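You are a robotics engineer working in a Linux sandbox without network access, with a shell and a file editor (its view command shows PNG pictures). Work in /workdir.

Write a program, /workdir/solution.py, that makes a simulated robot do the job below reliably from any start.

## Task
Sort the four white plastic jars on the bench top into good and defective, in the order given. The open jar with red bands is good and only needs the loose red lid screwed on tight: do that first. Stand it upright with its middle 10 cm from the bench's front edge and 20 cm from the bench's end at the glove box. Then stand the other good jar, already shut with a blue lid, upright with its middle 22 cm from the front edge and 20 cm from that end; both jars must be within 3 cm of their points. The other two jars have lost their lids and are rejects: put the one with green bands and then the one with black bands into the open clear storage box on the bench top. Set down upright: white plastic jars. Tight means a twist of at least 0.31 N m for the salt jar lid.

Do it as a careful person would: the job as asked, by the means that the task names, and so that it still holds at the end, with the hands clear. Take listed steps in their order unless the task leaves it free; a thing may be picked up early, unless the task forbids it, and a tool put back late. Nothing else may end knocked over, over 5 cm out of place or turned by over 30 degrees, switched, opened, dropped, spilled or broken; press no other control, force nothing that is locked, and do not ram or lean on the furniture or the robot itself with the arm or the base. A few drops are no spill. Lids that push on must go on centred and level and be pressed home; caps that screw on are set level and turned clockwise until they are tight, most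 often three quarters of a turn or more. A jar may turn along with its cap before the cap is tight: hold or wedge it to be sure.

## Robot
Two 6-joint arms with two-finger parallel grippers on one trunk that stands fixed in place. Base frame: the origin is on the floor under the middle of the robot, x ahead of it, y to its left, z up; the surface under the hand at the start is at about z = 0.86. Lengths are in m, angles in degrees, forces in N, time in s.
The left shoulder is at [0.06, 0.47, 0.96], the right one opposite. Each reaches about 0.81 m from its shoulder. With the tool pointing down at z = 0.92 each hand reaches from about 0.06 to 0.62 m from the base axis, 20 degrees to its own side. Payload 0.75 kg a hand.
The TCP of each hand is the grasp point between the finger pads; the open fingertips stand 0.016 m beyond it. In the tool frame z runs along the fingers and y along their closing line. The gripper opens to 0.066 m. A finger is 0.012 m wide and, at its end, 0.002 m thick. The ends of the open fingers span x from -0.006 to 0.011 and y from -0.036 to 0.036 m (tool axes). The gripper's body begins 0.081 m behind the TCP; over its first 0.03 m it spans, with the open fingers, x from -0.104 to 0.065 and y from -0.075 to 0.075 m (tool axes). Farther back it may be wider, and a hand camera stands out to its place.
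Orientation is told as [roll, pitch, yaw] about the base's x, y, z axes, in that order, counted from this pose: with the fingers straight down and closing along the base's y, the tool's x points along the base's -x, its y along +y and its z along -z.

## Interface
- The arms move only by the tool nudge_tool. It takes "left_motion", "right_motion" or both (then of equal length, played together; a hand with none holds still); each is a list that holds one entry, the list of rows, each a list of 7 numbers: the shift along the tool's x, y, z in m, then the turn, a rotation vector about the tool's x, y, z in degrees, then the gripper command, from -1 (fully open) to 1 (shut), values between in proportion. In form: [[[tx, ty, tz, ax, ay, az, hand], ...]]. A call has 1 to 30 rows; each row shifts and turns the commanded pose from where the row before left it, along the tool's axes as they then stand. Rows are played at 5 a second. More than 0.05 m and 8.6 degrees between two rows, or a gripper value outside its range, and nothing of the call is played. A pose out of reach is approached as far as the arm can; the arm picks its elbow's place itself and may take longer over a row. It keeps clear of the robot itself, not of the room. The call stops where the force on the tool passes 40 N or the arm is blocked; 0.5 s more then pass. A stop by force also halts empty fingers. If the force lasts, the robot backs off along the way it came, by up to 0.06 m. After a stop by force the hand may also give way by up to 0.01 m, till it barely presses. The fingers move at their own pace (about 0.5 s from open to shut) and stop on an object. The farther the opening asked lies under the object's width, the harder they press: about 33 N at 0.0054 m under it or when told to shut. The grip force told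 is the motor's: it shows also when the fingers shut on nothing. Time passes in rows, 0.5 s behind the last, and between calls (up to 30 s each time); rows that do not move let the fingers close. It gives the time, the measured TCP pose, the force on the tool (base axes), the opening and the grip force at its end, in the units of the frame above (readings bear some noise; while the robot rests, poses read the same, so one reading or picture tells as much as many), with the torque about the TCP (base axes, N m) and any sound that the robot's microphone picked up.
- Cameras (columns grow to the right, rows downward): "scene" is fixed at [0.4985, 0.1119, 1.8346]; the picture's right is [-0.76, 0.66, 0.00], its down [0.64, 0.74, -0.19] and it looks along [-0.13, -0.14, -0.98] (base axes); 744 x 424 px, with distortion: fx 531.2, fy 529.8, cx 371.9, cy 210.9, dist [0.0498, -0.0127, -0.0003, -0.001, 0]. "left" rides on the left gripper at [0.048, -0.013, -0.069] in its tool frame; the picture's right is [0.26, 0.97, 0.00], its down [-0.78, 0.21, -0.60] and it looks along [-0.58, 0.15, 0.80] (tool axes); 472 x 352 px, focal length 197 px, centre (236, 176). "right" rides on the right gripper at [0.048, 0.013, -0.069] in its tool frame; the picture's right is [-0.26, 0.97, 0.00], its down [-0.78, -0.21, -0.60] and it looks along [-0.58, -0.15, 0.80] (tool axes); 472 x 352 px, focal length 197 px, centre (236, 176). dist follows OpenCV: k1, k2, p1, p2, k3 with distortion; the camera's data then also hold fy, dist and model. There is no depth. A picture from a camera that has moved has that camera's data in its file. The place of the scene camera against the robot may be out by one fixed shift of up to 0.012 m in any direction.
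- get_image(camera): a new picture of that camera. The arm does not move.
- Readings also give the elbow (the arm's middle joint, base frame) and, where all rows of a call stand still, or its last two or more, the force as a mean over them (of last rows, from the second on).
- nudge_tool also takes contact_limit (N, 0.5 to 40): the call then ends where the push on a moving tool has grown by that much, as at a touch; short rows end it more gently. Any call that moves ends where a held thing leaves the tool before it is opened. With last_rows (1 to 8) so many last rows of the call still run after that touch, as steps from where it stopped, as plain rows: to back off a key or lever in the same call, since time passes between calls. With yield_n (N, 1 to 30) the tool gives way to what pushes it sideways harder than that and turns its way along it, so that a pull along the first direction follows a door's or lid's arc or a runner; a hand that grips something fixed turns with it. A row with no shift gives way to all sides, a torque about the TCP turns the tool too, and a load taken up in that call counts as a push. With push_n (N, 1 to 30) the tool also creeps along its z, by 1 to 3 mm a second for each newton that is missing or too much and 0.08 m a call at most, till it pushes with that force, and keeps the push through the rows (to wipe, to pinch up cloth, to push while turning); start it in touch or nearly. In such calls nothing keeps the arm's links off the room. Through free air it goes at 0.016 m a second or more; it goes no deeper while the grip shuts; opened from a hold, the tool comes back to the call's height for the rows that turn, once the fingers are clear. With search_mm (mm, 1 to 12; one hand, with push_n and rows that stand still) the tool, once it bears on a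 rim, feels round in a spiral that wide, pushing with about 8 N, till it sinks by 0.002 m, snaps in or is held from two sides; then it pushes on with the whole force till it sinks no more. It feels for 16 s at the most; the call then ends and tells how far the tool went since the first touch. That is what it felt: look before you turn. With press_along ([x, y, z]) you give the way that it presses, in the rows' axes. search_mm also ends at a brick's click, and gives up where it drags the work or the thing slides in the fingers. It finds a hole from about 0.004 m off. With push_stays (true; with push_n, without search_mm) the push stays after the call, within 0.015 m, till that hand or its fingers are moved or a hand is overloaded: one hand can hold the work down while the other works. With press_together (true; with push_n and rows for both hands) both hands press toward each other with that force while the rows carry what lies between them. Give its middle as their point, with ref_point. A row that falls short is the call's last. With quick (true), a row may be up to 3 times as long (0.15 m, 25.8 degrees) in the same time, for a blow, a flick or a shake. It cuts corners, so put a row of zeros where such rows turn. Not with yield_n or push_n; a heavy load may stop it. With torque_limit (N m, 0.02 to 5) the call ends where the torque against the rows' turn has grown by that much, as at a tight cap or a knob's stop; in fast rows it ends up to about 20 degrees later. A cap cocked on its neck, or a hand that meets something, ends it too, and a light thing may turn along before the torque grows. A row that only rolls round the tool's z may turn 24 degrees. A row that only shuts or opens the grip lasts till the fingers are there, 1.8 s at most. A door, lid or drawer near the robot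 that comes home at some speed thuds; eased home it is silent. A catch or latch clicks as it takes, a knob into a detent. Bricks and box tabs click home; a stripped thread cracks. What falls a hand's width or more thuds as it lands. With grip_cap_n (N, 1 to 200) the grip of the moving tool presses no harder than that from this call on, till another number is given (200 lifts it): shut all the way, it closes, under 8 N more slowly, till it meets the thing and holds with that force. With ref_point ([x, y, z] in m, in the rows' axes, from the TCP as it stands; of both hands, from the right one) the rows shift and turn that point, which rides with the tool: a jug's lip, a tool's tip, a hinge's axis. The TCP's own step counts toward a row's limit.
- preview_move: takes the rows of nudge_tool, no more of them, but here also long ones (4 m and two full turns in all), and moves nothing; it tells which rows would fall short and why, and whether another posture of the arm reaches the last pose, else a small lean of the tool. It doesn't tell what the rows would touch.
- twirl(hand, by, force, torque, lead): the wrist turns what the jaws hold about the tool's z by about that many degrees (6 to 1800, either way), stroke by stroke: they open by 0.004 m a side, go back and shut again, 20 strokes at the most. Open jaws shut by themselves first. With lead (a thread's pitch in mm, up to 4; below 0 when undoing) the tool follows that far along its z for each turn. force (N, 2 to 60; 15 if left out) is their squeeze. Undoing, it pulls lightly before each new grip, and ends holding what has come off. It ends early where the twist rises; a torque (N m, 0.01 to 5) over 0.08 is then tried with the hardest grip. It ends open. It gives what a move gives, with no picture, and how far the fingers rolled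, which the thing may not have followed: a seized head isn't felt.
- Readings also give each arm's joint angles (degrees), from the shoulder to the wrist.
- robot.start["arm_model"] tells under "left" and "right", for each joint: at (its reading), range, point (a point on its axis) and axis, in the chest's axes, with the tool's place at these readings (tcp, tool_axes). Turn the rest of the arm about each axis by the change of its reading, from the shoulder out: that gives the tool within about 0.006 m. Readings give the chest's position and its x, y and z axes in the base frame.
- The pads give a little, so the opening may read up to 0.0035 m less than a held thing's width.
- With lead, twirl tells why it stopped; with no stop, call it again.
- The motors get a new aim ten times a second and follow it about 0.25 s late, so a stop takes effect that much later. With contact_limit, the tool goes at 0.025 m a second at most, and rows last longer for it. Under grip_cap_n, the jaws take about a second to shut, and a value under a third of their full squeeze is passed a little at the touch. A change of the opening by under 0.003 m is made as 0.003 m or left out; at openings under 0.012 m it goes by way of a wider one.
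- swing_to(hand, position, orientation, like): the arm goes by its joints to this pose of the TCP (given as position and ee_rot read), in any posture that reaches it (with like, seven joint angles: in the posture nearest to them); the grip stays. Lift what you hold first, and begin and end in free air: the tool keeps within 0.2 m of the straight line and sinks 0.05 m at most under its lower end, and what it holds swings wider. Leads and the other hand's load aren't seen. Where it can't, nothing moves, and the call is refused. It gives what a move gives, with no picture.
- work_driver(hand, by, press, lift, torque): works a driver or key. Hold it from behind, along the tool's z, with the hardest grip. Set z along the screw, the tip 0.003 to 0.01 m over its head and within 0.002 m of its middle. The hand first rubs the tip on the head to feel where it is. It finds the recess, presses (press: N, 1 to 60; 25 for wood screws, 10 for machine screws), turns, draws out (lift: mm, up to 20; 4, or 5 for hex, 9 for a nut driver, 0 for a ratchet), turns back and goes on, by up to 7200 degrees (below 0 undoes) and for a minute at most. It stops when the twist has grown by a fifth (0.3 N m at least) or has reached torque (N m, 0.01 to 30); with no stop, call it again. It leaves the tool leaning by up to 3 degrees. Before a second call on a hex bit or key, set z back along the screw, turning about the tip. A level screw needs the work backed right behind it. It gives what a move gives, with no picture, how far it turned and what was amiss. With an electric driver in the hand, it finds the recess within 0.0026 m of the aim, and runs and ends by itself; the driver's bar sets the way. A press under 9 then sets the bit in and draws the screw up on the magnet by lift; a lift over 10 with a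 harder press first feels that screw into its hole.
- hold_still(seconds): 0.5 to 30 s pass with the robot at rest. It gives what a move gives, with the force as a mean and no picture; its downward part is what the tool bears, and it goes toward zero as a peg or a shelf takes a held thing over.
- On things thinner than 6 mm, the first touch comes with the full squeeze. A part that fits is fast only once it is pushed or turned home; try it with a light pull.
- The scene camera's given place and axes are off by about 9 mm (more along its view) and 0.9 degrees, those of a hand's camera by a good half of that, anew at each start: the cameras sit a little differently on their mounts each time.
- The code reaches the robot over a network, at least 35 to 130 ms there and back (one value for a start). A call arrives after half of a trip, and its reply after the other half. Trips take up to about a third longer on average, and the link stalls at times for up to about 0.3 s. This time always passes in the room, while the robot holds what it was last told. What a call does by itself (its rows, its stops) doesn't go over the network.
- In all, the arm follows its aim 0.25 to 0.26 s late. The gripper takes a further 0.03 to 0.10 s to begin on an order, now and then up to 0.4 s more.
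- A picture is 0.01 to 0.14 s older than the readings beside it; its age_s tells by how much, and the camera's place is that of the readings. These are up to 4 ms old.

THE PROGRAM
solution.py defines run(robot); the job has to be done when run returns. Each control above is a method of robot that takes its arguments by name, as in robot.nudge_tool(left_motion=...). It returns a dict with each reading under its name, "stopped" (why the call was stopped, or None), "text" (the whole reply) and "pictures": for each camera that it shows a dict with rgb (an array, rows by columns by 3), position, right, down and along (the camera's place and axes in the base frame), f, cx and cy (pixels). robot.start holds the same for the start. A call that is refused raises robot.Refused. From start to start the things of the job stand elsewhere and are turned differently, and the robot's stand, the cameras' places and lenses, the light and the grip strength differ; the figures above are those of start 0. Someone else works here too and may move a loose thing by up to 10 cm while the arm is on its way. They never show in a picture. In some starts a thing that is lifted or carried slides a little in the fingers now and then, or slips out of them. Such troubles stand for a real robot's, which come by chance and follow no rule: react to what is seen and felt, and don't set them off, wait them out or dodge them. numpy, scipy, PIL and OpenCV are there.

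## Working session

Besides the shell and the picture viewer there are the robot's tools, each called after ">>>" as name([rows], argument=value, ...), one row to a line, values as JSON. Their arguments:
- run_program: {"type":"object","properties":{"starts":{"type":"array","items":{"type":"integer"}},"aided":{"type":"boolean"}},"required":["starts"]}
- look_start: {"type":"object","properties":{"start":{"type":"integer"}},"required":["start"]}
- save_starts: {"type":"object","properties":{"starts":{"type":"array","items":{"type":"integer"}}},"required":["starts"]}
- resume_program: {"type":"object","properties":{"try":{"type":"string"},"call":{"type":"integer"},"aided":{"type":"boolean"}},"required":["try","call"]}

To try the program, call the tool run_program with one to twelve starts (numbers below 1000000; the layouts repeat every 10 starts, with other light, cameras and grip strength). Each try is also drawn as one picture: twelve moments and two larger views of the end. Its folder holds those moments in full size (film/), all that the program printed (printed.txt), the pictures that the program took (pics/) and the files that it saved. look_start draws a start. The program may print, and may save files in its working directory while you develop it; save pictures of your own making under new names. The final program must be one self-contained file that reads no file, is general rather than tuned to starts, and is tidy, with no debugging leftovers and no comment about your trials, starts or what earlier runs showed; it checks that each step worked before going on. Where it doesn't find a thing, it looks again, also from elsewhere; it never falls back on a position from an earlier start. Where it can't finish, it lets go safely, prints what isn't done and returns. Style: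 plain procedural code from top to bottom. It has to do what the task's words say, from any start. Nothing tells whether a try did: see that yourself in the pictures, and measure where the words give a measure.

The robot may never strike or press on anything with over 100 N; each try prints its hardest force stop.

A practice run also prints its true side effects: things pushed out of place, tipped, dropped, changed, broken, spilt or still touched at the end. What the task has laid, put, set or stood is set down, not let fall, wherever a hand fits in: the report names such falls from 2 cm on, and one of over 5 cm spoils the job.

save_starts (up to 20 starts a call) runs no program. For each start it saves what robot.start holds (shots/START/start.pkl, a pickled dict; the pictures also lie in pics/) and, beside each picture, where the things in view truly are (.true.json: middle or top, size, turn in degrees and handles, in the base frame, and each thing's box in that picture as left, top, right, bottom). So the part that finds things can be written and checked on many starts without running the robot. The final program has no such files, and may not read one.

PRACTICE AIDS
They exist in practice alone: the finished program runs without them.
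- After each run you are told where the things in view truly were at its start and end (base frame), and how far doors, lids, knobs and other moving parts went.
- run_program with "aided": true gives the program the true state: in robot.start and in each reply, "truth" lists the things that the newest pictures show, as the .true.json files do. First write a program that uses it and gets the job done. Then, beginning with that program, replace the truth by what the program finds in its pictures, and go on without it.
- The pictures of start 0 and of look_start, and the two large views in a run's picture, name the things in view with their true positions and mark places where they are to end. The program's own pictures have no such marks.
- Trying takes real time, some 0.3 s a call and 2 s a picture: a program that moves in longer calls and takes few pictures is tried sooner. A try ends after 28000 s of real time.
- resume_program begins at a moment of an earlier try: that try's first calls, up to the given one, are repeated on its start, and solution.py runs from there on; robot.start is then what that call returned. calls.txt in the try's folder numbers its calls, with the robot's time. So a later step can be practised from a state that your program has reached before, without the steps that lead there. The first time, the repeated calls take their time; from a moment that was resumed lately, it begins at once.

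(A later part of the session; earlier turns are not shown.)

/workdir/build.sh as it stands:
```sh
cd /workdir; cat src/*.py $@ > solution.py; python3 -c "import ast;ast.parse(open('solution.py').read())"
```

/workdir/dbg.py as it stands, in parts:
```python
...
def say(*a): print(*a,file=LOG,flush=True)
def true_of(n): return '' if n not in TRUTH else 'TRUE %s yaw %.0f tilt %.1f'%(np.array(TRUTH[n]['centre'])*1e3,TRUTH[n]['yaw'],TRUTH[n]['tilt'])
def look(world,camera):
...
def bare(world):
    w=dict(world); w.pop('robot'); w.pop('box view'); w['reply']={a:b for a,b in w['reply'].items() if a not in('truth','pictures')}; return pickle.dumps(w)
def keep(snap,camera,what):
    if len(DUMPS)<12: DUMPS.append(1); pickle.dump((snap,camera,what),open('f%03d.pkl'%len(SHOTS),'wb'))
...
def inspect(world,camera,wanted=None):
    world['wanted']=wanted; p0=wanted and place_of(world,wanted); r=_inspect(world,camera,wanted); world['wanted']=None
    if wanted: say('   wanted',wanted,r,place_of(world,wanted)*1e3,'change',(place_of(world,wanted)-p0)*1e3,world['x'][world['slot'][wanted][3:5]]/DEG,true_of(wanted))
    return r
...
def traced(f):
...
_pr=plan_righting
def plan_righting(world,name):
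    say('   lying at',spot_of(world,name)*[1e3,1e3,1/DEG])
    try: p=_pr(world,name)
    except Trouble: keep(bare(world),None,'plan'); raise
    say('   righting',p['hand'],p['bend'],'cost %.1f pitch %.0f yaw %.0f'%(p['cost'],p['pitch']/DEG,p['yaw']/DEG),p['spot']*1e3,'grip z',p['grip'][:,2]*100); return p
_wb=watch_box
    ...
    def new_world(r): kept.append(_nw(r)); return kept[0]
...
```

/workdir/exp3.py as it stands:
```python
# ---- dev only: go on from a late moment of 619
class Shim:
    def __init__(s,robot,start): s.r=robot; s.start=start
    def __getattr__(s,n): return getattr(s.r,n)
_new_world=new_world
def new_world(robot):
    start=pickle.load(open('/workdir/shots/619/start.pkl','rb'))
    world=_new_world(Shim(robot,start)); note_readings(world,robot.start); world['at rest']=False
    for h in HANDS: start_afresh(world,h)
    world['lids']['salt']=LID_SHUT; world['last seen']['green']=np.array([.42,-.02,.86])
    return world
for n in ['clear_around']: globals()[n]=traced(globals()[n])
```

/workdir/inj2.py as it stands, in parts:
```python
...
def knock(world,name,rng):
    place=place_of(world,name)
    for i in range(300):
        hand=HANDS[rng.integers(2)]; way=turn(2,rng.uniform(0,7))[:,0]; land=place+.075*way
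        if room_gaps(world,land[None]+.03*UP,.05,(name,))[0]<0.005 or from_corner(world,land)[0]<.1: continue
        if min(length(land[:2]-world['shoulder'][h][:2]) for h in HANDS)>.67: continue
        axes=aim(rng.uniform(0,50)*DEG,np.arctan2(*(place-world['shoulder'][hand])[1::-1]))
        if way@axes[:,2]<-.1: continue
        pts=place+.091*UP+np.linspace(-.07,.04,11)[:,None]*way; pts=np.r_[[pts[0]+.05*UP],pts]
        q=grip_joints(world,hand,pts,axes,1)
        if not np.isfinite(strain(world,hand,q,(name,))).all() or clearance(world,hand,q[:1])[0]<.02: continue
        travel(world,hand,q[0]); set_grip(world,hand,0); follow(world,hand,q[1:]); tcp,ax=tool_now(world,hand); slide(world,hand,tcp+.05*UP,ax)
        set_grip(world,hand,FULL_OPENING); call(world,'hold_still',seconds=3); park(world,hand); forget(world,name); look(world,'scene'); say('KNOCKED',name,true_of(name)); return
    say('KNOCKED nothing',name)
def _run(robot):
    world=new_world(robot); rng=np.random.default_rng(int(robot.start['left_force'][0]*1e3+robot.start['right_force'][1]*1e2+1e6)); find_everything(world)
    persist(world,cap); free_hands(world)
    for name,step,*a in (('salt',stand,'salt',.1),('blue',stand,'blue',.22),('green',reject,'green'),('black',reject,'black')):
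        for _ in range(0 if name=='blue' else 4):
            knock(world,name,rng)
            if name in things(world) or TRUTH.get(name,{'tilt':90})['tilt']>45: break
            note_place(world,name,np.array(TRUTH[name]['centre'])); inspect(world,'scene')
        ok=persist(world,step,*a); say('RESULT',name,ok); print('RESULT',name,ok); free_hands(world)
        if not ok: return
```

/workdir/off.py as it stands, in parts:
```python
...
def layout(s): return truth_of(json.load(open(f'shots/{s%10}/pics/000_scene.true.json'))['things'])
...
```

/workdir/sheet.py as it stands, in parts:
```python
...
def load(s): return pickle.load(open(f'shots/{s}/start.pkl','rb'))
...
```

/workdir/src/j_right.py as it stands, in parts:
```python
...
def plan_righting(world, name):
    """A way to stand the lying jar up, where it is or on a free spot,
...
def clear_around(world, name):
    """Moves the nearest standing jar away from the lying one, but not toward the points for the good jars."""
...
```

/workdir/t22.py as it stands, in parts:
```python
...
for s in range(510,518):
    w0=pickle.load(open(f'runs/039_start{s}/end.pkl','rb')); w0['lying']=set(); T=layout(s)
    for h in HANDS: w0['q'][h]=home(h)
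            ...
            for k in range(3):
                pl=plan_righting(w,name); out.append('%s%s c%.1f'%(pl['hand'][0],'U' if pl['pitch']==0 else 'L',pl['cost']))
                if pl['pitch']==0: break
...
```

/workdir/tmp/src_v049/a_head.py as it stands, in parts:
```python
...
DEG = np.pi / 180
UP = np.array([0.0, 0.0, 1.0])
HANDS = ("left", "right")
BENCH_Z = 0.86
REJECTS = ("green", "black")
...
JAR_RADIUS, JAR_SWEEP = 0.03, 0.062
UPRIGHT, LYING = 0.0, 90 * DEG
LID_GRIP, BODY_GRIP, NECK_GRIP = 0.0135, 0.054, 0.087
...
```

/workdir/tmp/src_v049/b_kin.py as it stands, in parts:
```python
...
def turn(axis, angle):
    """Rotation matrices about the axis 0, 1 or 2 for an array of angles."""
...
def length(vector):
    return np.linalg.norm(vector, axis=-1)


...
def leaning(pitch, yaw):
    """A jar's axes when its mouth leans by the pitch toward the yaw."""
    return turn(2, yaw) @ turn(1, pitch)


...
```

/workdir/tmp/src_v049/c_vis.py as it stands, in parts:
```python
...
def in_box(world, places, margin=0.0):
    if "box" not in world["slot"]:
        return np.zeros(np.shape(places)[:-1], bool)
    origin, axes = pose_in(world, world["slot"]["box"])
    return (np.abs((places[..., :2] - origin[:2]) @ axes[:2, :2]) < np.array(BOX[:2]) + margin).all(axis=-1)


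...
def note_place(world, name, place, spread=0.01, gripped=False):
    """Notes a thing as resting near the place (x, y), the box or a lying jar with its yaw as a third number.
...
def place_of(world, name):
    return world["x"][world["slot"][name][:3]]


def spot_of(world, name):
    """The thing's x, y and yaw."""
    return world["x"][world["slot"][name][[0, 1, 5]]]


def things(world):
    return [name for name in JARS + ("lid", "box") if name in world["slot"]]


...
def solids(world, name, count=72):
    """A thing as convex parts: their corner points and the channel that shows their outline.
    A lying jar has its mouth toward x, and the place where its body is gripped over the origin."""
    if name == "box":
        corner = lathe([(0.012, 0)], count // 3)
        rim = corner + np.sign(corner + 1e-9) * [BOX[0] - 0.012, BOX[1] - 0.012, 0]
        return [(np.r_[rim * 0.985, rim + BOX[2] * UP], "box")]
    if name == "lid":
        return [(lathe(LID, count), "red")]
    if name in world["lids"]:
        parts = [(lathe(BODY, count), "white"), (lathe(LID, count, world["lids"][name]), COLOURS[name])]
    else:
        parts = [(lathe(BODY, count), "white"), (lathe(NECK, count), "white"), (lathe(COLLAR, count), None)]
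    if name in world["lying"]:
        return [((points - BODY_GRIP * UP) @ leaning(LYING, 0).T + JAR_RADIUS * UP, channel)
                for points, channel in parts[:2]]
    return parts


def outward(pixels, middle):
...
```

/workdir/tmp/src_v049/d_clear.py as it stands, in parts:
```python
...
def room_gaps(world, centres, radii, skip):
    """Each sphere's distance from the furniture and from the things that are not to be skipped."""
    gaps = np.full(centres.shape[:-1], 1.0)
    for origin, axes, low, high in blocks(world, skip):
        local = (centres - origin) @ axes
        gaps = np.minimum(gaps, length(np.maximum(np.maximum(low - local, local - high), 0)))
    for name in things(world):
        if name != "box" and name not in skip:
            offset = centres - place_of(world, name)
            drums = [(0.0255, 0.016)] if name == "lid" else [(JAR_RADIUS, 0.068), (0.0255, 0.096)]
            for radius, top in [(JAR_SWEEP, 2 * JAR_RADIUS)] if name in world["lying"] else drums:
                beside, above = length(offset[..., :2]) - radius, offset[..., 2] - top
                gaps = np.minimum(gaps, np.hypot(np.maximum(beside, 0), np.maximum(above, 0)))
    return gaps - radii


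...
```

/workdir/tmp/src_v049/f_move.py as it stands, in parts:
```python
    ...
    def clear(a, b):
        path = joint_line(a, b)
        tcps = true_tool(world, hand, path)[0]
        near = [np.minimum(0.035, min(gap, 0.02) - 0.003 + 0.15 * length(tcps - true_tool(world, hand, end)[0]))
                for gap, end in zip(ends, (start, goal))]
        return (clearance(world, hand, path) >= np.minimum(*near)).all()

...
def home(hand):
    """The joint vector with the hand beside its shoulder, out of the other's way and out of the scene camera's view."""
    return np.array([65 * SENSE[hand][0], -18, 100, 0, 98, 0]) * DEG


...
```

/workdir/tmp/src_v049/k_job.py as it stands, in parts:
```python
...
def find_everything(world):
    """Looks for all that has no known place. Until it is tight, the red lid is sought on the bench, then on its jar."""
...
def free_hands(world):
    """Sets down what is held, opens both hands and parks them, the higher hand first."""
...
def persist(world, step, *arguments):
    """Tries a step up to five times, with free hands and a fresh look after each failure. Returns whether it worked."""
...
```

```bash
cd /workdir && sed -n 1,75p src/c_vis.py; grep -n JAR_SWEEP src/*.py
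```

```text
# ---------------------------------------------------------------- the estimate

def add_unknowns(world, name, value, spread):
    """Gives the name a fresh set of unknowns; what was measured under its earlier set stays as it is."""
    count = len(world["x"])
    world["slot"][name] = np.arange(count, count + len(value))
    world["x"] = np.r_[world["x"], value]
    world["prior"] = np.r_[world["prior"], value]
    world["spread"] = np.r_[world["spread"], spread]


def in_box(world, places, margin=0.0):
    if "box" not in world["slot"]:
        return np.zeros(np.shape(places)[:-1], bool)
    origin, axes = pose_in(world, world["slot"]["box"])
    return (np.abs((places[..., :2] - origin[:2]) @ axes[:2, :2]) < np.array(BOX[:2]) + margin).all(axis=-1)


def standing_at(world, place):
    """The foot of a thing that stands at the place (x, y), on the bench or in the box."""
    return np.r_[place[:2], BENCH_Z + BOX_FLOOR * in_box(world, place)]


def note_place(world, name, place, spread=0.01, gripped=False):
    """Notes a thing as resting near the place (x, y), the box or a lying jar with its yaw as a third number.
    A gripped jar may lean a little."""
    foot = np.r_[place[:2], BENCH_Z] if name == "box" else standing_at(world, place)
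    if name == "box" or name in world["lying"]:
        pose, play = np.r_[foot, 0, 0, place[2]], np.array([0, 0, 0, 6 * spread])
    else:
        pose, play = np.r_[foot, 0, 0, 0], gripped * np.array([0.001, 0.03, 0.03, 0])
    add_unknowns(world, name, pose, np.r_[spread, spread, play + 1e-5])


def forget(world, name):
    """Gives up the thing's place, but for a hint where to point the cameras."""
    if name in world["slot"]:
        world["last seen"][name] = place_of(world, name)
        del world["slot"][name]
    world["lying"].discard(name)


def pose_in(world, slot):
    return world["x"][slot[:3]], from_vector(world["x"][slot[3:]])


def place_of(world, name):
    return world["x"][world["slot"][name][:3]]


def spot_of(world, name):
    """The thing's x, y and yaw."""
    return world["x"][world["slot"][name][[0, 1, 5]]]


def things(world):
    return [name for name in JARS + ("lid", "box") if name in world["slot"]]


def camera_pose(world, view, errors=None):
    """The view's camera in the base frame.
    A view that has a frame is told from the TCP instead, with that frame as the tool's axes."""
    camera = view["camera"]
    errors = world["x"][world["slot"][camera]] if errors is None else errors
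    place, axes = world["mount"][camera]
    place, axes = place + errors[..., -6:-3], from_vector(errors[..., -3:]) @ axes
    if camera == "scene":
        return place, axes
    tcp, tool = (0, view["frame"]) if "frame" in view else true_tool(world, camera, view["q"], errors)[:2]
    return tcp + apply(tool, place), tool @ axes


def project(view, pose, points):
    """Pixels and depths of the points."""
    local = (points - pose[0]) @ pose[1]
src/a_head.py:31:JAR_RADIUS, JAR_SWEEP = 0.03, 0.062
src/d_clear.py:66:            for radius, top in [(JAR_SWEEP, 2 * JAR_RADIUS)] if name in world["lying"] else drums:
src/j_right.py:24:    for height in BENCH_Z + JAR_SWEEP + np.array([0.025, BOX[2] + 0.012]):
src/j_right.py:28:        if np.abs(np.diff(path, axis=0)).max() < 15 * DEG and room_gaps(world, high, JAR_SWEEP, (name,)).min() > 0:
```

```bash
cd /workdir && python3 - <<'E'
p='src/d_clear.py'
s=open(p).read()
old='''            drums = [(0.0255, 0.016)] if name == "lid" else [(JAR_RADIUS, 0.068), (0.0255, 0.096)]
            for radius, top in [(JAR_SWEEP, 2 * JAR_RADIUS)] if name in world["lying"] else drums:
                beside, above = length(offset[..., :2]) - radius, offset[..., 2] - top
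                gaps = np.minimum(gaps, np.hypot(np.maximum(beside, 0), np.maximum(above, 0)))
'''
new='''            if name in world["lying"]:
                offset = (offset - JAR_RADIUS * UP) @ leaning(LYING, spot_of(world, name)[2]) + BODY_GRIP * UP
            for radius, top in [(0.0255, 0.016)] if name == "lid" else [(JAR_RADIUS, 0.068), (0.0255, 0.096)]:
                beside, beyond = length(offset[..., :2]) - radius, np.abs(offset[..., 2] - top / 2) - top / 2
                gaps = np.minimum(gaps, np.hypot(np.maximum(beside, 0), np.maximum(beyond, 0)))
'''
assert old in s
open(p,'w').write(s.replace(old,new))
p='dbg.py'
s=open(p).read()
s=s.replace('''    try: p=_pr(world,name)
    except Trouble: keep(bare(world),None,'plan'); raise
''','''    p=_pr(world,name)
    if p is None: keep(bare(world),None,'plan'); say('   righting none'); return None
''')
open(p,'w').write(s)
E
grep -n "lying" src/c_vis.py; bash build.sh dbg.py exp3.py
```

```text
25:    """Notes a thing as resting near the place (x, y), the box or a lying jar with its yaw as a third number.
28:    if name == "box" or name in world["lying"]:
40:    world["lying"].discard(name)
235:    A lying jar has its mouth toward x, and the place where its body is gripped over the origin."""
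246:    if name in world["lying"]:
313:        on_top = part["channel"] in ("collar", "red", "blue") and part["name"] not in world["lying"]
456:    if name != "box" and name not in world["lying"]:
486:    elif name in world["lying"]:
```

>>> resume_program(try="050_start619", call=385, aided=true)

```text
start 619: the program ran to its end; ended at 718 s after 211 calls; force stops 0; side effects: none; picture: runs/055_start619/film.png
truly, at the start (base frame, m): salt jar middle [0.344, 0.125, 0.906], turned 82.0 degrees; front strip of the bench top [0.37, -0.5, 0.86], turned -90.0 degrees; alumina jar middle [0.522, 0.091, 0.906], turned -101.0 degrees; zirconia jar middle [0.519, -0.036, 0.906], turned 43.0 degrees; top storage box middle [0.367, -0.199, 0.911], turned -80.0 degrees; carbon black jar middle [0.35, -0.029, 0.906], turned -8.0 degrees; salt jar lid middle [0.29, 0.044, 0.868], turned -90.0 degrees; alumina jar lid middle [0.522, 0.091, 0.948], turned -101.0 degrees; airlock door clamp middle [0.643, 0.195, 1.1], turned to -0.0 degrees (shut 0.0, open 90.0); sponge middle [0.56, 0.224, 0.876]; argon refill valve middle [0.633, 0.347, 1.025], turned to -0.0 degrees (shut 0.0, open 90.0); marker pen middle [0.55, 0.384, 0.869], turned -82.0 degrees
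truly, at the end (base frame, m): salt jar middle [0.333, 0.351, 0.906], turned 77.0 degrees; front strip of the bench top [0.37, -0.5, 0.86], turned -90.0 degrees; alumina jar middle [0.454, 0.351, 0.906], turned -122.0 degrees; zirconia jar middle [0.41, -0.175, 0.91], turned -166.0 degrees; top storage box middle [0.367, -0.199, 0.911], turned -80.0 degrees; carbon black jar middle [0.323, -0.206, 0.91], turned 52.0 degrees; salt jar lid middle [0.333, 0.351, 0.949], turned -10.0 degrees; alumina jar lid middle [0.454, 0.351, 0.948], turned -122.0 degrees
truly, parts that move: airlock door clamp turns from 0 (shut) to 90 (open) degrees: -0 at the start, -0 to -0 on the way, -0 at the end; argon refill valve turns from 0 (shut) to 90 (open) degrees: -0 at the start, -0 to -0 on the way, -0 at the end; vacuum valve turns from 0 (shut) to 90 (open) degrees: -0 at the start, -0 to -0 on the way, -0 at the end; box lamp button slides from 0 (shut) to 2 (open) mm: -0 at the start, -0 to -0 on the way, -0 at the end; vacuum pump button slides from 0 (shut) to 2 (open) mm: -0 at the start, -0 to -0 on the way, -0 at the end; balance tare button slides from 0 (shut) to 2 (open) mm: -0 at the start, -0 to -0 on the way, -0 at the end
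The jar with green bands lies on its side.
Done.
```

View /workdir/runs/055_start619/film.png

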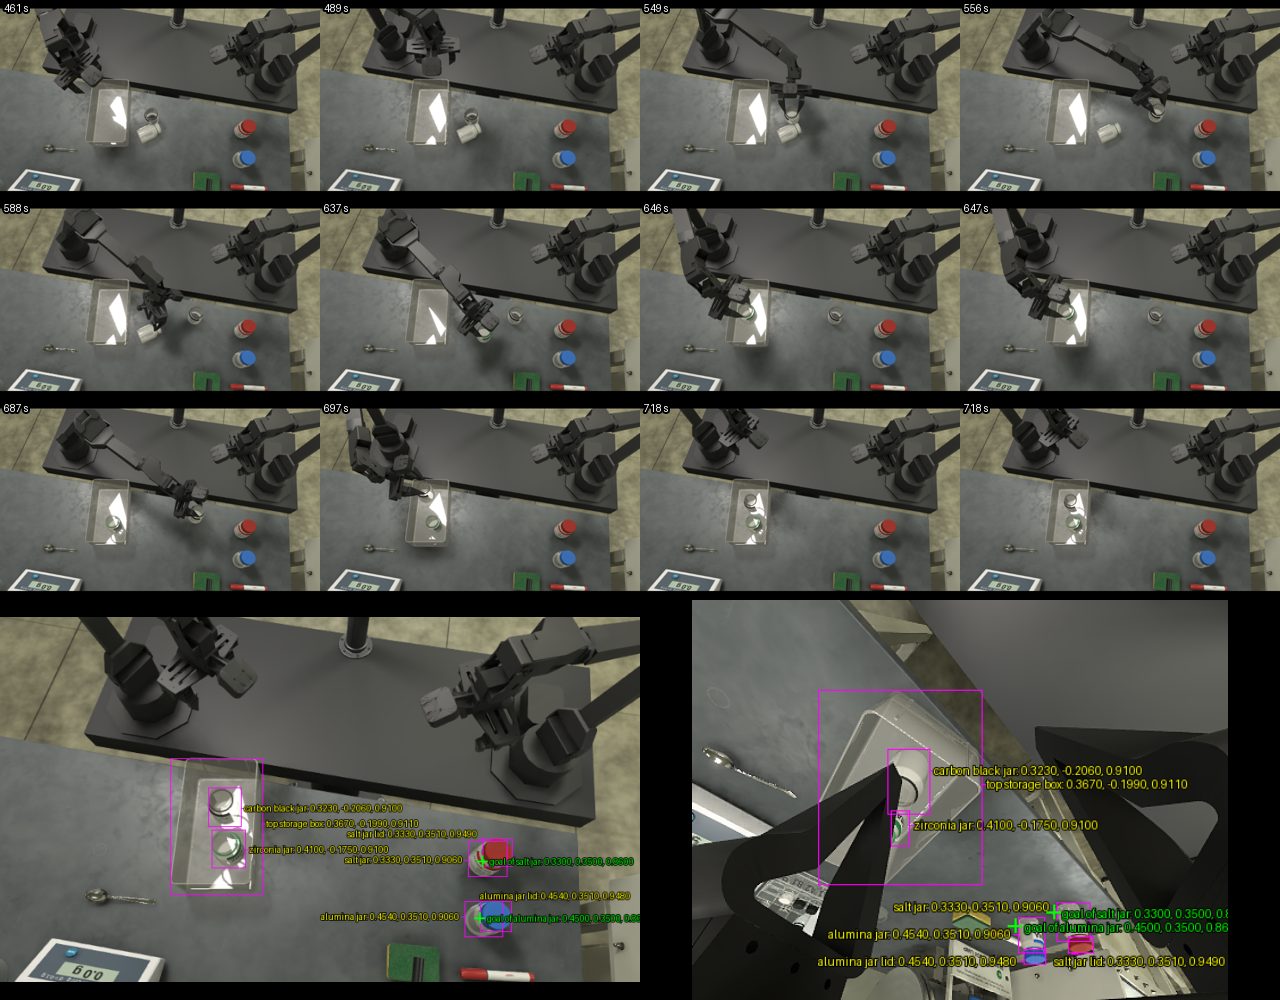

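```bash
cd /workdir; grep "^>\|!!\|righting\|lying at" runs/055_start619/dbg.txt | cut -c1-150; cat off.py; cat > t23.py <<'E'
exec(open('off.py').read())
import copy,collections
rng=np.random.default_rng(int(sys.argv[1])); C=collections.Counter()
def pick_up(w,n,h,g): w['moving']=n
def put_down(w,t): note_place(w,w['moving'],t[:2])
for s in range(510,518):
    w0=pickle.load(open(f'runs/039_start{s}/end.pkl','rb')); w0['lying']=set(); T=layout(s)
    for h in HANDS: w0['q'][h]=home(h)
    for i in range(2):
        w=copy.deepcopy(w0); name='green'; w['boxed'].clear(); note_place(w,'black',T['black'][:2]); w['lying'].add(name)
        while True:
            way=T['green'][:2]-T['black'][:2]; a=np.arctan2(way[1],way[0])+rng.uniform(-1.2,1.2)
            p=T['black'][:2]+rng.uniform(.06,.1)*turn(2,a)[:2,0]; yaw=rng.uniform(-np.pi,np.pi); note_place(w,name,np.r_[p,yaw])
            ax=np.r_[p,BENCH_Z+.03]+np.linspace(-.03,.015,4)[:,None]*turn(2,yaw)[:,0]
            if 0<room_gaps(w,ax,.03,(name,)).min()<.008 and not in_box(w,ax).any(): break
        t=time.time(); out=[]
        try:
            for k in range(4):
                pl=plan_righting(w,name)
                if pl is None: clear_around(w,name); out.append('clear'); continue
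                out.append('%s%s c%.1f'%(pl['hand'][0],'U' if pl['pitch']==0 else 'L',pl['cost']))
                if pl['pitch']==0: break
                note_place(w,name,np.r_[pl['spot'][:2],pl['yaw']])
            else: out.append('FAIL4')
        except Trouble: out.append('FAIL')
        print(s,p*1e3,'yaw %.0f'%(yaw/DEG),out,place_of(w,'black')*1e3,'%.1fs'%(time.time()-t),flush=True)
E
nproc; for k in 1 2; do timeout 560 python3 t23.py $k > tmp/t23_$k.txt 2>&1 & done; wait; cat tmp/t23_*.txt
```

```text
> survey 462.9s []
> stand_up 502.2s ['green']
   lying at [403.0 -22.4 127.2]
   righting none
> clear_around 502.2s ['green']
> pick_up 502.2s ('black', 'right', 45, 1, 10)
> put_down 547.5s [array([ 304.2,  146.0,  860.0])]
> back_off 569.7s ['right']
   lying at [403.3 -22.6 127.2]
   righting right 1 cost 1.4 pitch 0 yaw 40 [ 407.3   28.7  860.0] grip z [ 87.8 -39.1 -27.6]
> turn_over 573.7s ['green']
> back_off 610.0s ['right']
> pick_up 614.0s ('green', 'right', 30, 1, 60)
> put_down 637.1s ['box']
> back_off 658.4s ['right']
> pick_up 662.7s ('black', 'right', 45, 1, 80)
> put_down 686.0s ['box']
> back_off 709.8s ['right']
> free_hands 713.7s []
> free_hands 718.0s []
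import pickle,json,sys,time,types,glob
src=''.join(open(f).read() for f in sorted(glob.glob('src/[a-y]_*.py')))
exec(compile(src,'lib','exec'))
np.set_printoptions(precision=1,suppress=True,linewidth=200,floatmode='fixed',sign=' ')
NAMES={'salt jar':'salt','salt jar lid':'lid','alumina jar':'blue','zirconia jar':'green','carbon black jar':'black','top storage box':'box'}
CORNER={0:(.28,.45),1:(.23,.55),2:(.28,.45),3:(.28,.5),4:(.23,.45),5:(.23,.45),6:(.38,.45),7:(.23,.55),8:(.23,.55),9:(.23,.55)}
def truth_of(L): return {NAMES[t['name']]:np.array(t['centre'][:2]+[t['yaw']*DEG]) for t in L if t['name'] in NAMES}
def layout(s): return truth_of(json.load(open(f'shots/{s%10}/pics/000_scene.true.json'))['things'])
def overlay(world,view,rgb,names=None,k=2):
    im=cv2.resize(rgb[:,:,::-1],None,fx=k,fy=k,interpolation=cv2.INTER_CUBIC)
    for e in measure(view,outlines(world,view,names or things(world)),2):
        for p,g in zip(e['pixels'],e['good']): cv2.circle(im,tuple(((p+.5)*k-.5).round().astype(int).tolist()),1,(0,255,0) if g else (255,0,255),-1)
    return im
2
510 [ 483.9 -113.6] yaw 90 ['clear', 'FAIL'] [ 340.2   25.5  860.0] 13.4s
510 [ 498.6 -106.2] yaw 173 ['clear', 'rU c3.9'] [ 340.1    5.5  860.0] 12.3s
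511 [376.1 -20.5] yaw -6 ['clear', 'rU c1.5'] [ 310.0  208.0  860.0] 15.5s
511 [413.1  -7.3] yaw 58 ['lU c0.8'] [355.0 -83.0 860.0] 8.1s
512 [ 453.2 -124.9] yaw -37 ['clear', 'rU c0.8'] [ 338.0   32.0  860.0] 12.6s
512 [ 451.0 -125.1] yaw -45 ['clear', 'rU c0.9'] [ 338.0   32.0  860.0] 12.4s
513 [ 403.7    4.3] yaw 105 ['lU c0.9'] [382.0 -84.0 860.0] 7.4s
513 [445.6 -35.4] yaw -152 ['clear', 'rU c1.4'] [ 359.2  139.3  860.0] 14.6s
514 [400.6 -82.7] yaw -126 ['rL c3.7', 'rU c0.7'] [ 350.0 -146.0  860.0] 15.6s
514 [365.4 -71.5] yaw -74 ['lL c1.2', 'lU c0.3'] [ 350.0 -146.0  860.0] 19.0s
515 [ 460.1 -136.7] yaw -97 ['clear', 'FAIL'] [314.1  -7.3 860.0] 15.9s
515 [ 470.5 -117.3] yaw 159 ['clear', 'lU c4.8'] [314.1  -7.3 860.0] 16.4s
516 [ 573.7 -242.1] yaw -43 ['clear', 'rL c4.8', 'rU c1.6'] [ 431.0 -114.5  860.0] 13.7s
516 [ 569.1 -236.8] yaw -174 ['clear', 'FAIL'] [431.2 -94.5 860.0] 9.6s
517 [ 497.9   74.9] yaw -105 ['lL c1.6', 'lU c0.3'] [ 441.0   22.0  860.0] 16.1s
517 [ 525.7   58.5] yaw 47 ['lU c2.3'] [ 441.0   22.0  860.0] 7.0s
510 [ 490.4 -105.9] yaw 113 ['clear', 'rU c2.2'] [ 340.4   45.5  860.0] 12.6s
510 [513.5 -79.0] yaw -28 ['clear', 'FAIL'] [ 340.1    5.5  860.0] 11.8s
511 [ 447.5 -112.1] yaw -10 ['rU c1.4'] [355.0 -83.0 860.0] 7.0s
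511 [409.8 -29.9] yaw -109 ['lL c1.1', 'lU c0.3'] [355.0 -83.0 860.0] 16.7s
512 [ 447.6 -203.1] yaw 37 ['clear', 'rL c3.5', 'rU c0.6'] [358.0 -28.0 860.0] 19.6s
512 [ 446.3 -219.6] yaw -4 ['clear', 'FAIL'] [358.0 -48.0 860.0] 11.6s
513 [ 422.5 -143.4] yaw -176 ['clear', 'rU c1.7'] [ 358.5   59.3  860.0] 12.8s
513 [398.7  -8.0] yaw -65 ['lL c1.5', 'lU c0.5'] [382.0 -84.0 860.0] 14.5s
514 [ 420.1 -179.4] yaw -71 ['rU c1.6'] [ 350.0 -146.0  860.0] 8.2s
514 [ 411.9 -110.3] yaw 147 ['rL c3.6', 'lU c0.5'] [ 350.0 -146.0  860.0] 16.1s
515 [482.5 -88.2] yaw 46 ['rL c3.0', 'lU c0.3'] [399.0 -92.0 860.0] 15.5s
515 [429.1  -8.9] yaw 86 ['lU c1.1'] [399.0 -92.0 860.0] 7.9s
516 [ 551.0 -197.8] yaw -87 ['clear', 'rL c2.5', 'rU c1.3'] [451.7 -34.7 860.0] 13.0s
516 [ 567.3 -243.6] yaw -155 ['clear', 'FAIL'] [431.2 -94.5 860.0] 8.9s
517 [ 510.3   26.4] yaw -120 ['clear', 'lL c2.1', 'lU c0.3'] [ 312.2   21.3  860.0] 25.3s
517 [508.3 -41.5] yaw 67 ['clear', 'FAIL'] [ 292.2   21.5  860.0] 19.9s
```

```bash
cd /workdir && python3 - <<'E'
s=open('inj2.py').read()
s=s[:s.index('def _run')]
s=s.replace("way=turn(2,rng.uniform(0,7))[:,0]; land=place+.075*way","to=place_of(world,('black','blue')[rng.integers(2)])-place; way=turn(2,np.arctan2(to[1],to[0])+rng.uniform(-.7,.7))[:,0]; land=place+.075*way")
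s=s.replace("room_gaps(world,land[None]+.03*UP,.05,(name,))[0]<0.005","room_gaps(world,land[None]+.03*UP,.04,(name,))[0]<0.0")
s+='''def _run(robot):
    world=new_world(robot); rng=np.random.default_rng(int(robot.start['left_force'][0]*1e3+robot.start['right_force'][1]*1e2+1e6)); find_everything(world)
    name='green'
    for _ in range(5):
        knock(world,name,rng)
        if name in things(world) or TRUTH.get(name,{'tilt':90})['tilt']>45: break
        note_place(world,name,np.array(TRUTH[name]['centre'])); inspect(world,'scene')
    for name in REJECTS:
        ok=persist(world,reject,name); say('RESULT',name,ok); print('RESULT',name,ok); free_hands(world)
        if not ok: return
for n in ['clear_around']: globals()[n]=traced(globals()[n])
'''
open('inj3.py','w').write(s)
E
tail -n 8 dbg.py | cut -c1-200; bash build.sh dbg.py inj3.py
```

```text
        if 'sound' in l or 'heard' in l: say('   SOUND',l)
_run=run
def run(robot):
    global new_world
    kept=[]; _nw=new_world
    def new_world(r): kept.append(_nw(r)); return kept[0]
    try: _run(robot)
    finally: say('END',{n:place_of(kept[0],n)*1e3 for n in things(kept[0])},'screwed %.0f'%(kept[0]['screwed']/DEG)); open('end.pkl','wb').write(bare(kept[0])); np.save('forces.npy',FORCES)
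```

>>> run_program(starts=[560,561,562,563,564,569], aided=true)

```text
start 560: the program ran to its end; ended at 158 s after 135 calls; force stops 0; side effects: none; picture: runs/056_start560/film.png
truly, at the start (base frame, m): salt jar middle [0.401, 0.108, 0.906], turned 127.0 degrees; front strip of the bench top [0.42, -0.6, 0.86], turned -90.0 degrees; alumina jar middle [0.581, 0.082, 0.906], turned -171.0 degrees; zirconia jar middle [0.599, -0.058, 0.906], turned -111.0 degrees; top storage box middle [0.454, -0.302, 0.911], turned 176.0 degrees; carbon black jar middle [0.427, -0.072, 0.906], turned 33.0 degrees; salt jar lid middle [0.375, 0.01, 0.868], turned -90.0 degrees; alumina jar lid middle [0.581, 0.082, 0.948], turned -171.0 degrees; airlock door clamp middle [0.693, 0.095, 1.1], turned to -0.0 degrees (shut 0.0, open 90.0)
truly, at the end (base frame, m): salt jar middle [0.401, 0.108, 0.906], turned 127.0 degrees; front strip of the bench top [0.42, -0.6, 0.86], turned -90.0 degrees; alumina jar middle [0.581, 0.082, 0.906], turned -171.0 degrees; zirconia jar middle [0.472, -0.257, 0.91], turned -91.0 degrees; top storage box middle [0.454, -0.302, 0.911], turned 176.0 degrees; carbon black jar middle [0.451, -0.345, 0.91], turned 3.0 degrees; salt jar lid middle [0.375, 0.01, 0.868], turned -90.0 degrees
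truly, parts that move: airlock door clamp turns from 0 (shut) to 90 (open) degrees: -0 at the start, -0 to -0 on the way, -0 at the end; argon refill valve turns from 0 (shut) to 90 (open) degrees: -0 at the start, -0 to -0 on the way, -0 at the end; box lamp button slides from 0 (shut) to 2 (open) mm: -0 at the start, -0 to -0 on the way, -0 at the end; vacuum valve turns from 0 (shut) to 90 (open) degrees: -0 at the start, -0 to -0 on the way, -0 at the end; vacuum pump button slides from 0 (shut) to 2 (open) mm: -0 at the start, -0 to -0 on the way, -0 at the end; balance left door slides from 0 (shut) to 150 (open) mm: 0 at the start, 0 to 0 on the way, 0 at the end; balance tare button slides from 0 (shut) to 2 (open) mm: -0 at the start, -0 to -0 on the way, -0 at the end
RESULT green True
RESULT black True

start 561: the program ran to its end; ended at 213 s after 134 calls; force stops 0; side effects: none; picture: runs/056_start561/film.png
truly, at the start (base frame, m): salt jar middle [0.316, 0.092, 0.906], turned -176.0 degrees; front strip of the bench top [0.37, -0.5, 0.86], turned -90.0 degrees; alumina jar middle [0.515, 0.073, 0.906], turned -114.0 degrees; zirconia jar middle [0.513, -0.062, 0.906], turned -71.0 degrees; top storage box middle [0.342, -0.296, 0.911], turned 24.0 degrees; carbon black jar middle [0.355, -0.083, 0.906], turned -105.0 degrees; salt jar lid middle [0.29, 0.0, 0.868], turned -90.0 degrees; alumina jar lid middle [0.515, 0.073, 0.948], turned -114.0 degrees; airlock door clamp middle [0.643, 0.195, 1.1], turned to -0.0 degrees (shut 0.0, open 90.0); sponge middle [0.56, 0.18, 0.876]; argon refill valve middle [0.633, 0.347, 1.025], turned to -0.0 degrees (shut 0.0, open 90.0); marker pen middle [0.55, 0.34, 0.869],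 turned -82.0 degrees
truly, at the end (base frame, m): salt jar middle [0.316, 0.092, 0.906], turned -176.0 degrees; front strip of the bench top [0.37, -0.5, 0.86], turned -90.0 degrees; alumina jar middle [0.449, 0.129, 0.906], turned -113.0 degrees; zirconia jar middle [0.585, -0.024, 0.89], turned -20.0 degrees; top storage box middle [0.342, -0.296, 0.911], turned 24.0 degrees; carbon black jar middle [0.355, -0.083, 0.906], turned -105.0 degrees; alumina jar lid middle [0.449, 0.129, 0.948], turned -113.0 degrees; salt jar lid middle [0.29, 0.0, 0.868], turned -90.0 degrees
truly, parts that move: airlock door clamp turns from 0 (shut) to 90 (open) degrees: -0 at the start, -0 to -0 on the way, -0 at the end; argon refill valve turns from 0 (shut) to 90 (open) degrees: -0 at the start, -0 to -0 on the way, -0 at the end; box lamp button slides from 0 (shut) to 2 (open) mm: -0 at the start, -0 to -0 on the way, -0 at the end; vacuum valve turns from 0 (shut) to 90 (open) degrees: -0 at the start, -0 to -0 on the way, -0 at the end; vacuum pump button slides from 0 (shut) to 2 (open) mm: -0 at the start, -0 to -0 on the way, -0 at the end; balance tare button slides from 0 (shut) to 2 (open) mm: -0 at the start, -0 to -0 on the way, -0 at the end; balance left door slides from 0 (shut) to 150 (open) mm: 0 at the start, 0 to 0 on the way, 0 at the end
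The jar with green bands lies on its side.
Trouble: no hand gets at the jar with green bands where it lies.
The jar with green bands lies on its side.
Trouble: no hand gets at the jar with green bands where it lies.
The jar with green bands lies on its side.
Trouble: no hand gets at the jar with green bands where it lies.
The jar with green bands lies on its side.
Trouble: no hand gets at the jar with green bands where it lies.
The jar with green bands lies on its side.
Trouble: no hand gets at the jar with green bands where it lies.
RESULT green False

start 562: the program ran to its end; ended at 282 s after 196 calls; force stops 0; side effects: zirconia jar was let fall 3 cm into its place; picture: runs/056_start562/film.png
truly, at the start (base frame, m): salt jar middle [0.38, 0.015, 0.906], turned -90.0 degrees; front strip of the bench top [0.42, -0.6, 0.86], turned -90.0 degrees; alumina jar middle [0.552, -0.022, 0.906], turned 55.0 degrees; zirconia jar middle [0.538, -0.147, 0.906], turned -94.0 degrees; top storage box middle [0.412, -0.4, 0.911], turned 9.0 degrees; carbon black jar middle [0.396, -0.16, 0.906], turned 7.0 degrees; salt jar lid middle [0.34, -0.065, 0.868], turned -90.0 degrees; alumina jar lid middle [0.552, -0.022, 0.948], turned 55.0 degrees; airlock door clamp middle [0.693, 0.095, 1.1], turned to -0.0 degrees (shut 0.0, open 90.0); sponge middle [0.61, 0.115, 0.876]
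truly, at the end (base frame, m): salt jar middle [0.38, 0.015, 0.906], turned -90.0 degrees; front strip of the bench top [0.42, -0.6, 0.86], turned -90.0 degrees; alumina jar middle [0.502, 0.086, 0.906], turned 55.0 degrees; zirconia jar middle [0.615, -0.093, 0.89], turned -35.0 degrees; top storage box middle [0.412, -0.4, 0.911], turned 9.0 degrees; carbon black jar middle [0.396, -0.16, 0.906], turned 7.0 degrees; salt jar lid middle [0.34, -0.065, 0.868], turned -90.0 degrees; alumina jar lid middle [0.502, 0.086, 0.948], turned 55.0 degrees
truly, parts that move: airlock door clamp turns from 0 (shut) to 90 (open) degrees: -0 at the start, -0 to -0 on the way, -0 at the end; argon refill valve turns from 0 (shut) to 90 (open) degrees: -0 at the start, -0 to -0 on the way, -0 at the end; box lamp button slides from 0 (shut) to 2 (open) mm: -0 at the start, -0 to -0 on the way, -0 at the end; vacuum valve turns from 0 (shut) to 90 (open) degrees: -0 at the start, -0 to -0 on the way, -0 at the end; vacuum pump button slides from 0 (shut) to 2 (open) mm: -0 at the start, -0 to -0 on the way, -0 at the end
The jar with green bands lies on its side.
Lost sight of the jar with green bands.
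The jar with green bands lies on its side.
Trouble: no hand gets at the jar with green bands where it lies.
The jar with green bands lies on its side.
Trouble: no hand gets at the jar with green bands where it lies.
The jar with green bands lies on its side.
Trouble: no hand gets at the jar with green bands where it lies.
The jar with green bands lies on its side.
Trouble: no hand gets at the jar with green bands where it lies.
RESULT green False

start 563: the program ran to its end; ended at 164 s after 141 calls; force stops 0; side effects: none; picture: runs/056_start563/film.png
truly, at the start (base frame, m): salt jar middle [0.385, 0.126, 0.906], turned 118.0 degrees; front strip of the bench top [0.42, -0.55, 0.86], turned -90.0 degrees; alumina jar middle [0.541, 0.096, 0.906], turned -33.0 degrees; zirconia jar middle [0.537, -0.053, 0.906], turned -177.0 degrees; top storage box middle [0.396, -0.299, 0.911], turned 109.0 degrees; carbon black jar middle [0.382, -0.084, 0.906], turned -130.0 degrees; salt jar lid middle [0.34, 0.027, 0.868], turned -90.0 degrees; alumina jar lid middle [0.541, 0.096, 0.948], turned -33.0 degrees; airlock door clamp middle [0.693, 0.145, 1.1], turned to -0.0 degrees (shut 0.0, open 90.0); sponge middle [0.61, 0.207, 0.876]; argon refill valve middle [0.683, 0.297, 1.025], turned to -0.0 degrees (shut 0.0, open 90.0); marker pen middle [0.6, 0.367, 0.869], turned -82.0 degrees
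truly, at the end (base frame, m): salt jar middle [0.385, 0.126, 0.906], turned 118.0 degrees; front strip of the bench top [0.42, -0.55, 0.86], turned -90.0 degrees; alumina jar middle [0.541, 0.096, 0.906], turned -33.0 degrees; zirconia jar middle [0.355, -0.314, 0.91], turned 91.0 degrees; top storage box middle [0.396, -0.299, 0.911], turned 109.0 degrees; carbon black jar middle [0.441, -0.284, 0.91], turned -130.0 degrees; salt jar lid middle [0.34, 0.027, 0.868], turned -90.0 degrees; alumina jar lid middle [0.541, 0.096, 0.948], turned -33.0 degrees
truly, parts that move: airlock door clamp turns from 0 (shut) to 90 (open) degrees: -0 at the start, -0 to -0 on the way, -0 at the end; argon refill valve turns from 0 (shut) to 90 (open) degrees: -0 at the start, -0 to -0 on the way, -0 at the end; box lamp button slides from 0 (shut) to 2 (open) mm: -0 at the start, -0 to -0 on the way, -0 at the end; vacuum valve turns from 0 (shut) to 90 (open) degrees: -0 at the start, -0 to -0 on the way, -0 at the end; balance tare button slides from 0 (shut) to 2 (open) mm: -0 at the start, -0 to -0 on the way, -0 at the end; balance left door slides from 0 (shut) to 150 (open) mm: 0 at the start, 0 to 0 on the way, 0 at the end
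RESULT green True
RESULT black True

start 564: the program ran to its end; ended at 202 s after 177 calls; force stops 0; side effects: none; picture: runs/056_start564/film.png
truly, at the start (base frame, m): salt jar middle [0.348, 0.051, 0.906], turned -4.0 degrees; front strip of the bench top [0.37, -0.6, 0.86], turned -90.0 degrees; alumina jar middle [0.513, 0.028, 0.906], turned -12.0 degrees; zirconia jar middle [0.498, -0.108, 0.906], turned -78.0 degrees; top storage box middle [0.333, -0.363, 0.911], turned -144.0 degrees; carbon black jar middle [0.35, -0.146, 0.906], turned -90.0 degrees; salt jar lid middle [0.29, -0.046, 0.868], turned -90.0 degrees; alumina jar lid middle [0.513, 0.028, 0.948], turned -12.0 degrees; airlock door clamp middle [0.643, 0.095, 1.1], turned to -0.0 degrees (shut 0.0, open 90.0); sponge middle [0.56, 0.134, 0.876]; argon refill valve middle [0.633, 0.247, 1.025], turned to -0.0 degrees (shut 0.0, open 90.0); marker pen middle [0.55, 0.294, 0.869], turned -82.0 degrees
truly, at the end (base frame, m): salt jar middle [0.348, 0.051, 0.906], turned -4.0 degrees; front strip of the bench top [0.37, -0.6, 0.86], turned -90.0 degrees; alumina jar middle [0.513, 0.028, 0.906], turned -12.0 degrees; zirconia jar middle [0.373, -0.391, 0.91], turned -101.0 degrees; top storage box middle [0.333, -0.363, 0.911], turned -144.0 degrees; carbon black jar middle [0.309, -0.327, 0.91], turned -101.0 degrees; salt jar lid middle [0.29, -0.046, 0.868], turned -90.0 degrees; alumina jar lid middle [0.513, 0.028, 0.948], turned -12.0 degrees
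truly, parts that move: airlock door clamp turns from 0 (shut) to 90 (open) degrees: -0 at the start, -0 to -0 on the way, -0 at the end; argon refill valve turns from 0 (shut) to 90 (open) degrees: -0 at the start, -0 to -0 on the way, -0 at the end; box lamp button slides from 0 (shut) to 2 (open) mm: -0 at the start, -0 to -0 on the way, -0 at the end; vacuum valve turns from 0 (shut) to 90 (open) degrees: -0 at the start, -0 to -0 on the way, -0 at the end; vacuum pump button slides from 0 (shut) to 2 (open) mm: -0 at the start, -0 to -0 on the way, -0 at the end; balance tare button slides from 0 (shut) to 2 (open) mm: -0 at the start, -0 to -0 on the way, -0 at the end; balance left door slides from 0 (shut) to 150 (open) mm: 0 at the start, 0 to 0 on the way, 0 at the end
RESULT green True
RESULT black True

start 569: the program ran to its end; ended at 157 s after 141 calls; force stops 0; side effects: none; picture: runs/056_start569/film.png
truly, at the start (base frame, m): salt jar middle [0.344, 0.125, 0.906], turned 82.0 degrees; front strip of the bench top [0.37, -0.5, 0.86], turned -90.0 degrees; alumina jar middle [0.522, 0.091, 0.906], turned -101.0 degrees; zirconia jar middle [0.519, -0.036, 0.906], turned 43.0 degrees; top storage box middle [0.367, -0.199, 0.911], turned -80.0 degrees; carbon black jar middle [0.35, -0.029, 0.906], turned -8.0 degrees; alumina jar lid middle [0.522, 0.091, 0.948], turned -101.0 degrees; salt jar lid middle [0.29, 0.044, 0.868], turned -90.0 degrees; airlock door clamp middle [0.643, 0.195, 1.1], turned to -0.0 degrees (shut 0.0, open 90.0); sponge middle [0.56, 0.224, 0.876]; argon refill valve middle [0.633, 0.347, 1.025], turned to -0.0 degrees (shut 0.0, open 90.0); teaspoon middle [0.54, -0.37, 0.867], turned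 -86.0 degrees; marker pen middle [0.55, 0.384, 0.869], turned -82.0 degrees; balance tare button middle [0.652, -0.4, 0.917], slid to -0.0 (shut 0.0, open 0.002); box lamp button middle [0.657, 0.347, 0.925], slid to -0.0 (shut 0.0, open 0.002)
truly, at the end (base frame, m): salt jar middle [0.344, 0.125, 0.906], turned 82.0 degrees; front strip of the bench top [0.37, -0.5, 0.86], turned -90.0 degrees; alumina jar middle [0.522, 0.091, 0.906], turned -101.0 degrees; zirconia jar middle [0.414, -0.19, 0.91], turned 76.0 degrees; top storage box middle [0.367, -0.199, 0.911], turned -80.0 degrees; carbon black jar middle [0.323, -0.207, 0.91], turned -8.0 degrees; salt jar lid middle [0.29, 0.044, 0.868], turned -90.0 degrees; alumina jar lid middle [0.522, 0.091, 0.948], turned -101.0 degrees
truly, parts that move: airlock door clamp turns from 0 (shut) to 90 (open) degrees: -0 at the start, -0 to -0 on the way, -0 at the end; argon refill valve turns from 0 (shut) to 90 (open) degrees: -0 at the start, -0 to -0 on the way, -0 at the end; balance tare button slides from 0 (shut) to 2 (open) mm: -0 at the start, -0 to -0 on the way, -0 at the end; box lamp button slides from 0 (shut) to 2 (open) mm: -0 at the start, -0 to -0 on the way, -0 at the end; balance left door slides from 0 (shut) to 150 (open) mm: 0 at the start, 0 to 0 on the way, 0 at the end
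RESULT green True
RESULT black True
```

```bash
cd /workdir; for s in 560 561 562 563 564 569; do echo == $s; grep "KNOCK\|!!\|righting\|lying at\|> clear\|> turn" runs/056_start$s/dbg.txt | cut -c1-190 | head -16; done
```

```text
== 560
KNOCKED nothing green
== 561
KNOCKED green TRUE [585.0 -24.0 890.0] yaw -20 tilt 90.0
   lying at [585.6 -29.6  68.7]
   righting none
> clear_around 109.1s ['green']
   lying at [585.9 -30.2  68.8]
   righting none
> clear_around 177.4s ['green']
!! clear_around Trouble('no hand gets at the jar with green bands where it lies') 177.4s  l [  421.8   138.5  1009.3] q3 96 q6 -1 F [ 4.5 -3.8 -4.8] T [-10.0   5.0   0.0] o 65.8 g 0
!! stand_up Trouble('no hand gets at the jar with green bands where it lies') 177.4s  l [  421.8   138.5  1009.3] q3 96 q6 -1 F [ 4.5 -3.8 -4.8] T [-10.0   5.0   0.0] o 65.8 g 0
   lying at [586.1 -30.4  68.8]
   righting none
> clear_around 187.0s ['green']
!! clear_around Trouble('no hand gets at the jar with green bands where it lies') 187.0s 
!! stand_up Trouble('no hand gets at the jar with green bands where it lies') 187.0s 
   lying at [586.2 -30.5  68.8]
   righting none
== 562
KNOCKED green TRUE [588.0 -89.0 890.0] yaw -40 tilt 90.0
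   lying at [592.9 -83.4  48.9]
   righting none
> clear_around 100.8s ['green']
   lying at [592.5 -82.6  48.8]
   righting right 1 cost 5.6 pitch 90 yaw 120 [502.0 -74.0 860.0] grip z [ 69.2 -14.7  70.7]
> turn_over 167.2s ['green']
!! turn_over Lost('green') 192.3s  r [588.6 -84.8 951.5] q3 70 q6 -22 F [-8.7 -7.1 -2.2] T [ 23.0 -14.0  -2.0] o 22.4 g 0
!! stand_up Lost('green') 192.3s  r [588.6 -84.8 951.5] q3 70 q6 -22 F [-8.7 -7.1 -2.2] T [ 23.0 -14.0  -2.0] o 22.4 g 0
   lying at [618.7 -86.3  54.6]
   righting none
> clear_around 235.9s ['green']
!! clear_around Trouble('no hand gets at the jar with green bands where it lies') 235.9s 
!! stand_up Trouble('no hand gets at the jar with green bands where it lies') 235.9s 
   lying at [618.8 -86.3  54.4]
   righting none
== 563
KNOCKED green TRUE [ 515.0    9.0  906.0] yaw -170 tilt 0.0
KNOCKED nothing green
== 564
KNOCKED green TRUE [478.0 -43.0 906.0] yaw -72 tilt 0.0
KNOCKED nothing green
== 569
KNOCKED green TRUE [ 488.0   22.0  906.0] yaw 46 tilt 0.0
KNOCKED nothing green
```

```bash
cd /workdir && grep -n "" runs/056_start562/calls.txt | awk '$2>186 && $2<195' ; grep -A14 "> turn_over" runs/056_start562/dbg.txt | cut -c1-200; cat > solution.py <<'E'
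import numpy as np
from scipy.spatial.transform import Rotation
def run(robot):
    r=robot.start; hand='left' if r['left_grasp_force']>3 else 'right'
    def show(r):
        t=[x for x in robot.get_image(camera='scene').get('truth') or [] if x['name']=='zirconia jar']
        print(r[hand+'_position'],r[hand+'_opening'],r[hand+'_grasp_force'],r['stopped'],[(x['centre'],x['tilt']) for x in t])
    show(r)
    r=robot.nudge_tool(**{hand+'_motion':[[[0]*6+[1]]*3]},grip_cap_n=200); show(r)
    axes=Rotation.from_euler('xyz',r[hand+'_ee_rot'],degrees=True).as_matrix()@np.diag([-1.,1,-1])
    up=(np.array([0,0,.009])@axes).tolist()
    r=robot.nudge_tool(**{hand+'_motion':[[up+[0,0,0,1]]*9]}); show(r)
    show(robot.hold_still(seconds=2))
E
```

```text
147:147 186.4 s nudge_tool
148:148 188.1 s nudge_tool
149:149 190.8 s nudge_tool
150:150 192.3 s hold_still
151:151 194.3 s nudge_tool
> turn_over 167.2s ['green']
  v057 180.9s right  {'blue': 1.0, 'green': 0.96}
   wanted green True [592.3 -83.2 860.0] change [-0.2 -0.6 -0.0] [-0.0  0.0] TRUE [588.0 -89.0 890.0] yaw -40 tilt 90.0
  settle right [-0.2 -0.2 -0.1] -> [-0.2 -0.2 -0.1] 0.0s [ 0.0 -0.0  0.1 -0.3 -0.0  0.2]
  v058 184.0s right  {'green': 0.98}
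   wanted green True [592.4 -83.0 860.0] change [ 0.1  0.3  0.0] [ 0.0 -0.0] TRUE [588.0 -89.0 890.0] yaw -40 tilt 90.0
  settle right [-0.1 -0.8  0.7] -> [-0.1 -0.8  0.7] 0.0s [-0.0 -0.2  0.4 -0.0 -0.4 -0.1]
STOP 190.8s stopped in row 10 (right hand): the held thing left the tool; the comm r [588.0 -85.1 950.1] q3 70 q6 -23 F [-3.9 -4.0 -0.3] T [-19.0  40.0   5.0] o 46.1 g 0
!! turn_over Lost('green') 192.3s  r [588.6 -84.8 951.5] q3 70 q6 -22 F [-8.7 -7.1 -2.2] T [ 23.0 -14.0  -2.0] o 22.4 g 0
!! stand_up Lost('green') 192.3s  r [588.6 -84.8 951.5] q3 70 q6 -22 F [-8.7 -7.1 -2.2] T [ 23.0 -14.0  -2.0] o 22.4 g 0
> free_hands 192.3s []
> back_off 192.3s ['right']
> survey 198.7s []
  v059 199.7s scene  {'salt': 1.0, 'blue': 0.95, 'green': 0.24, 'black': 0.82, 'lid': 0.81, 'box': 0.54}
  v060 203.7s left  {'salt': 0.88, 'blue': 0.96, 'green': 0.0}
```

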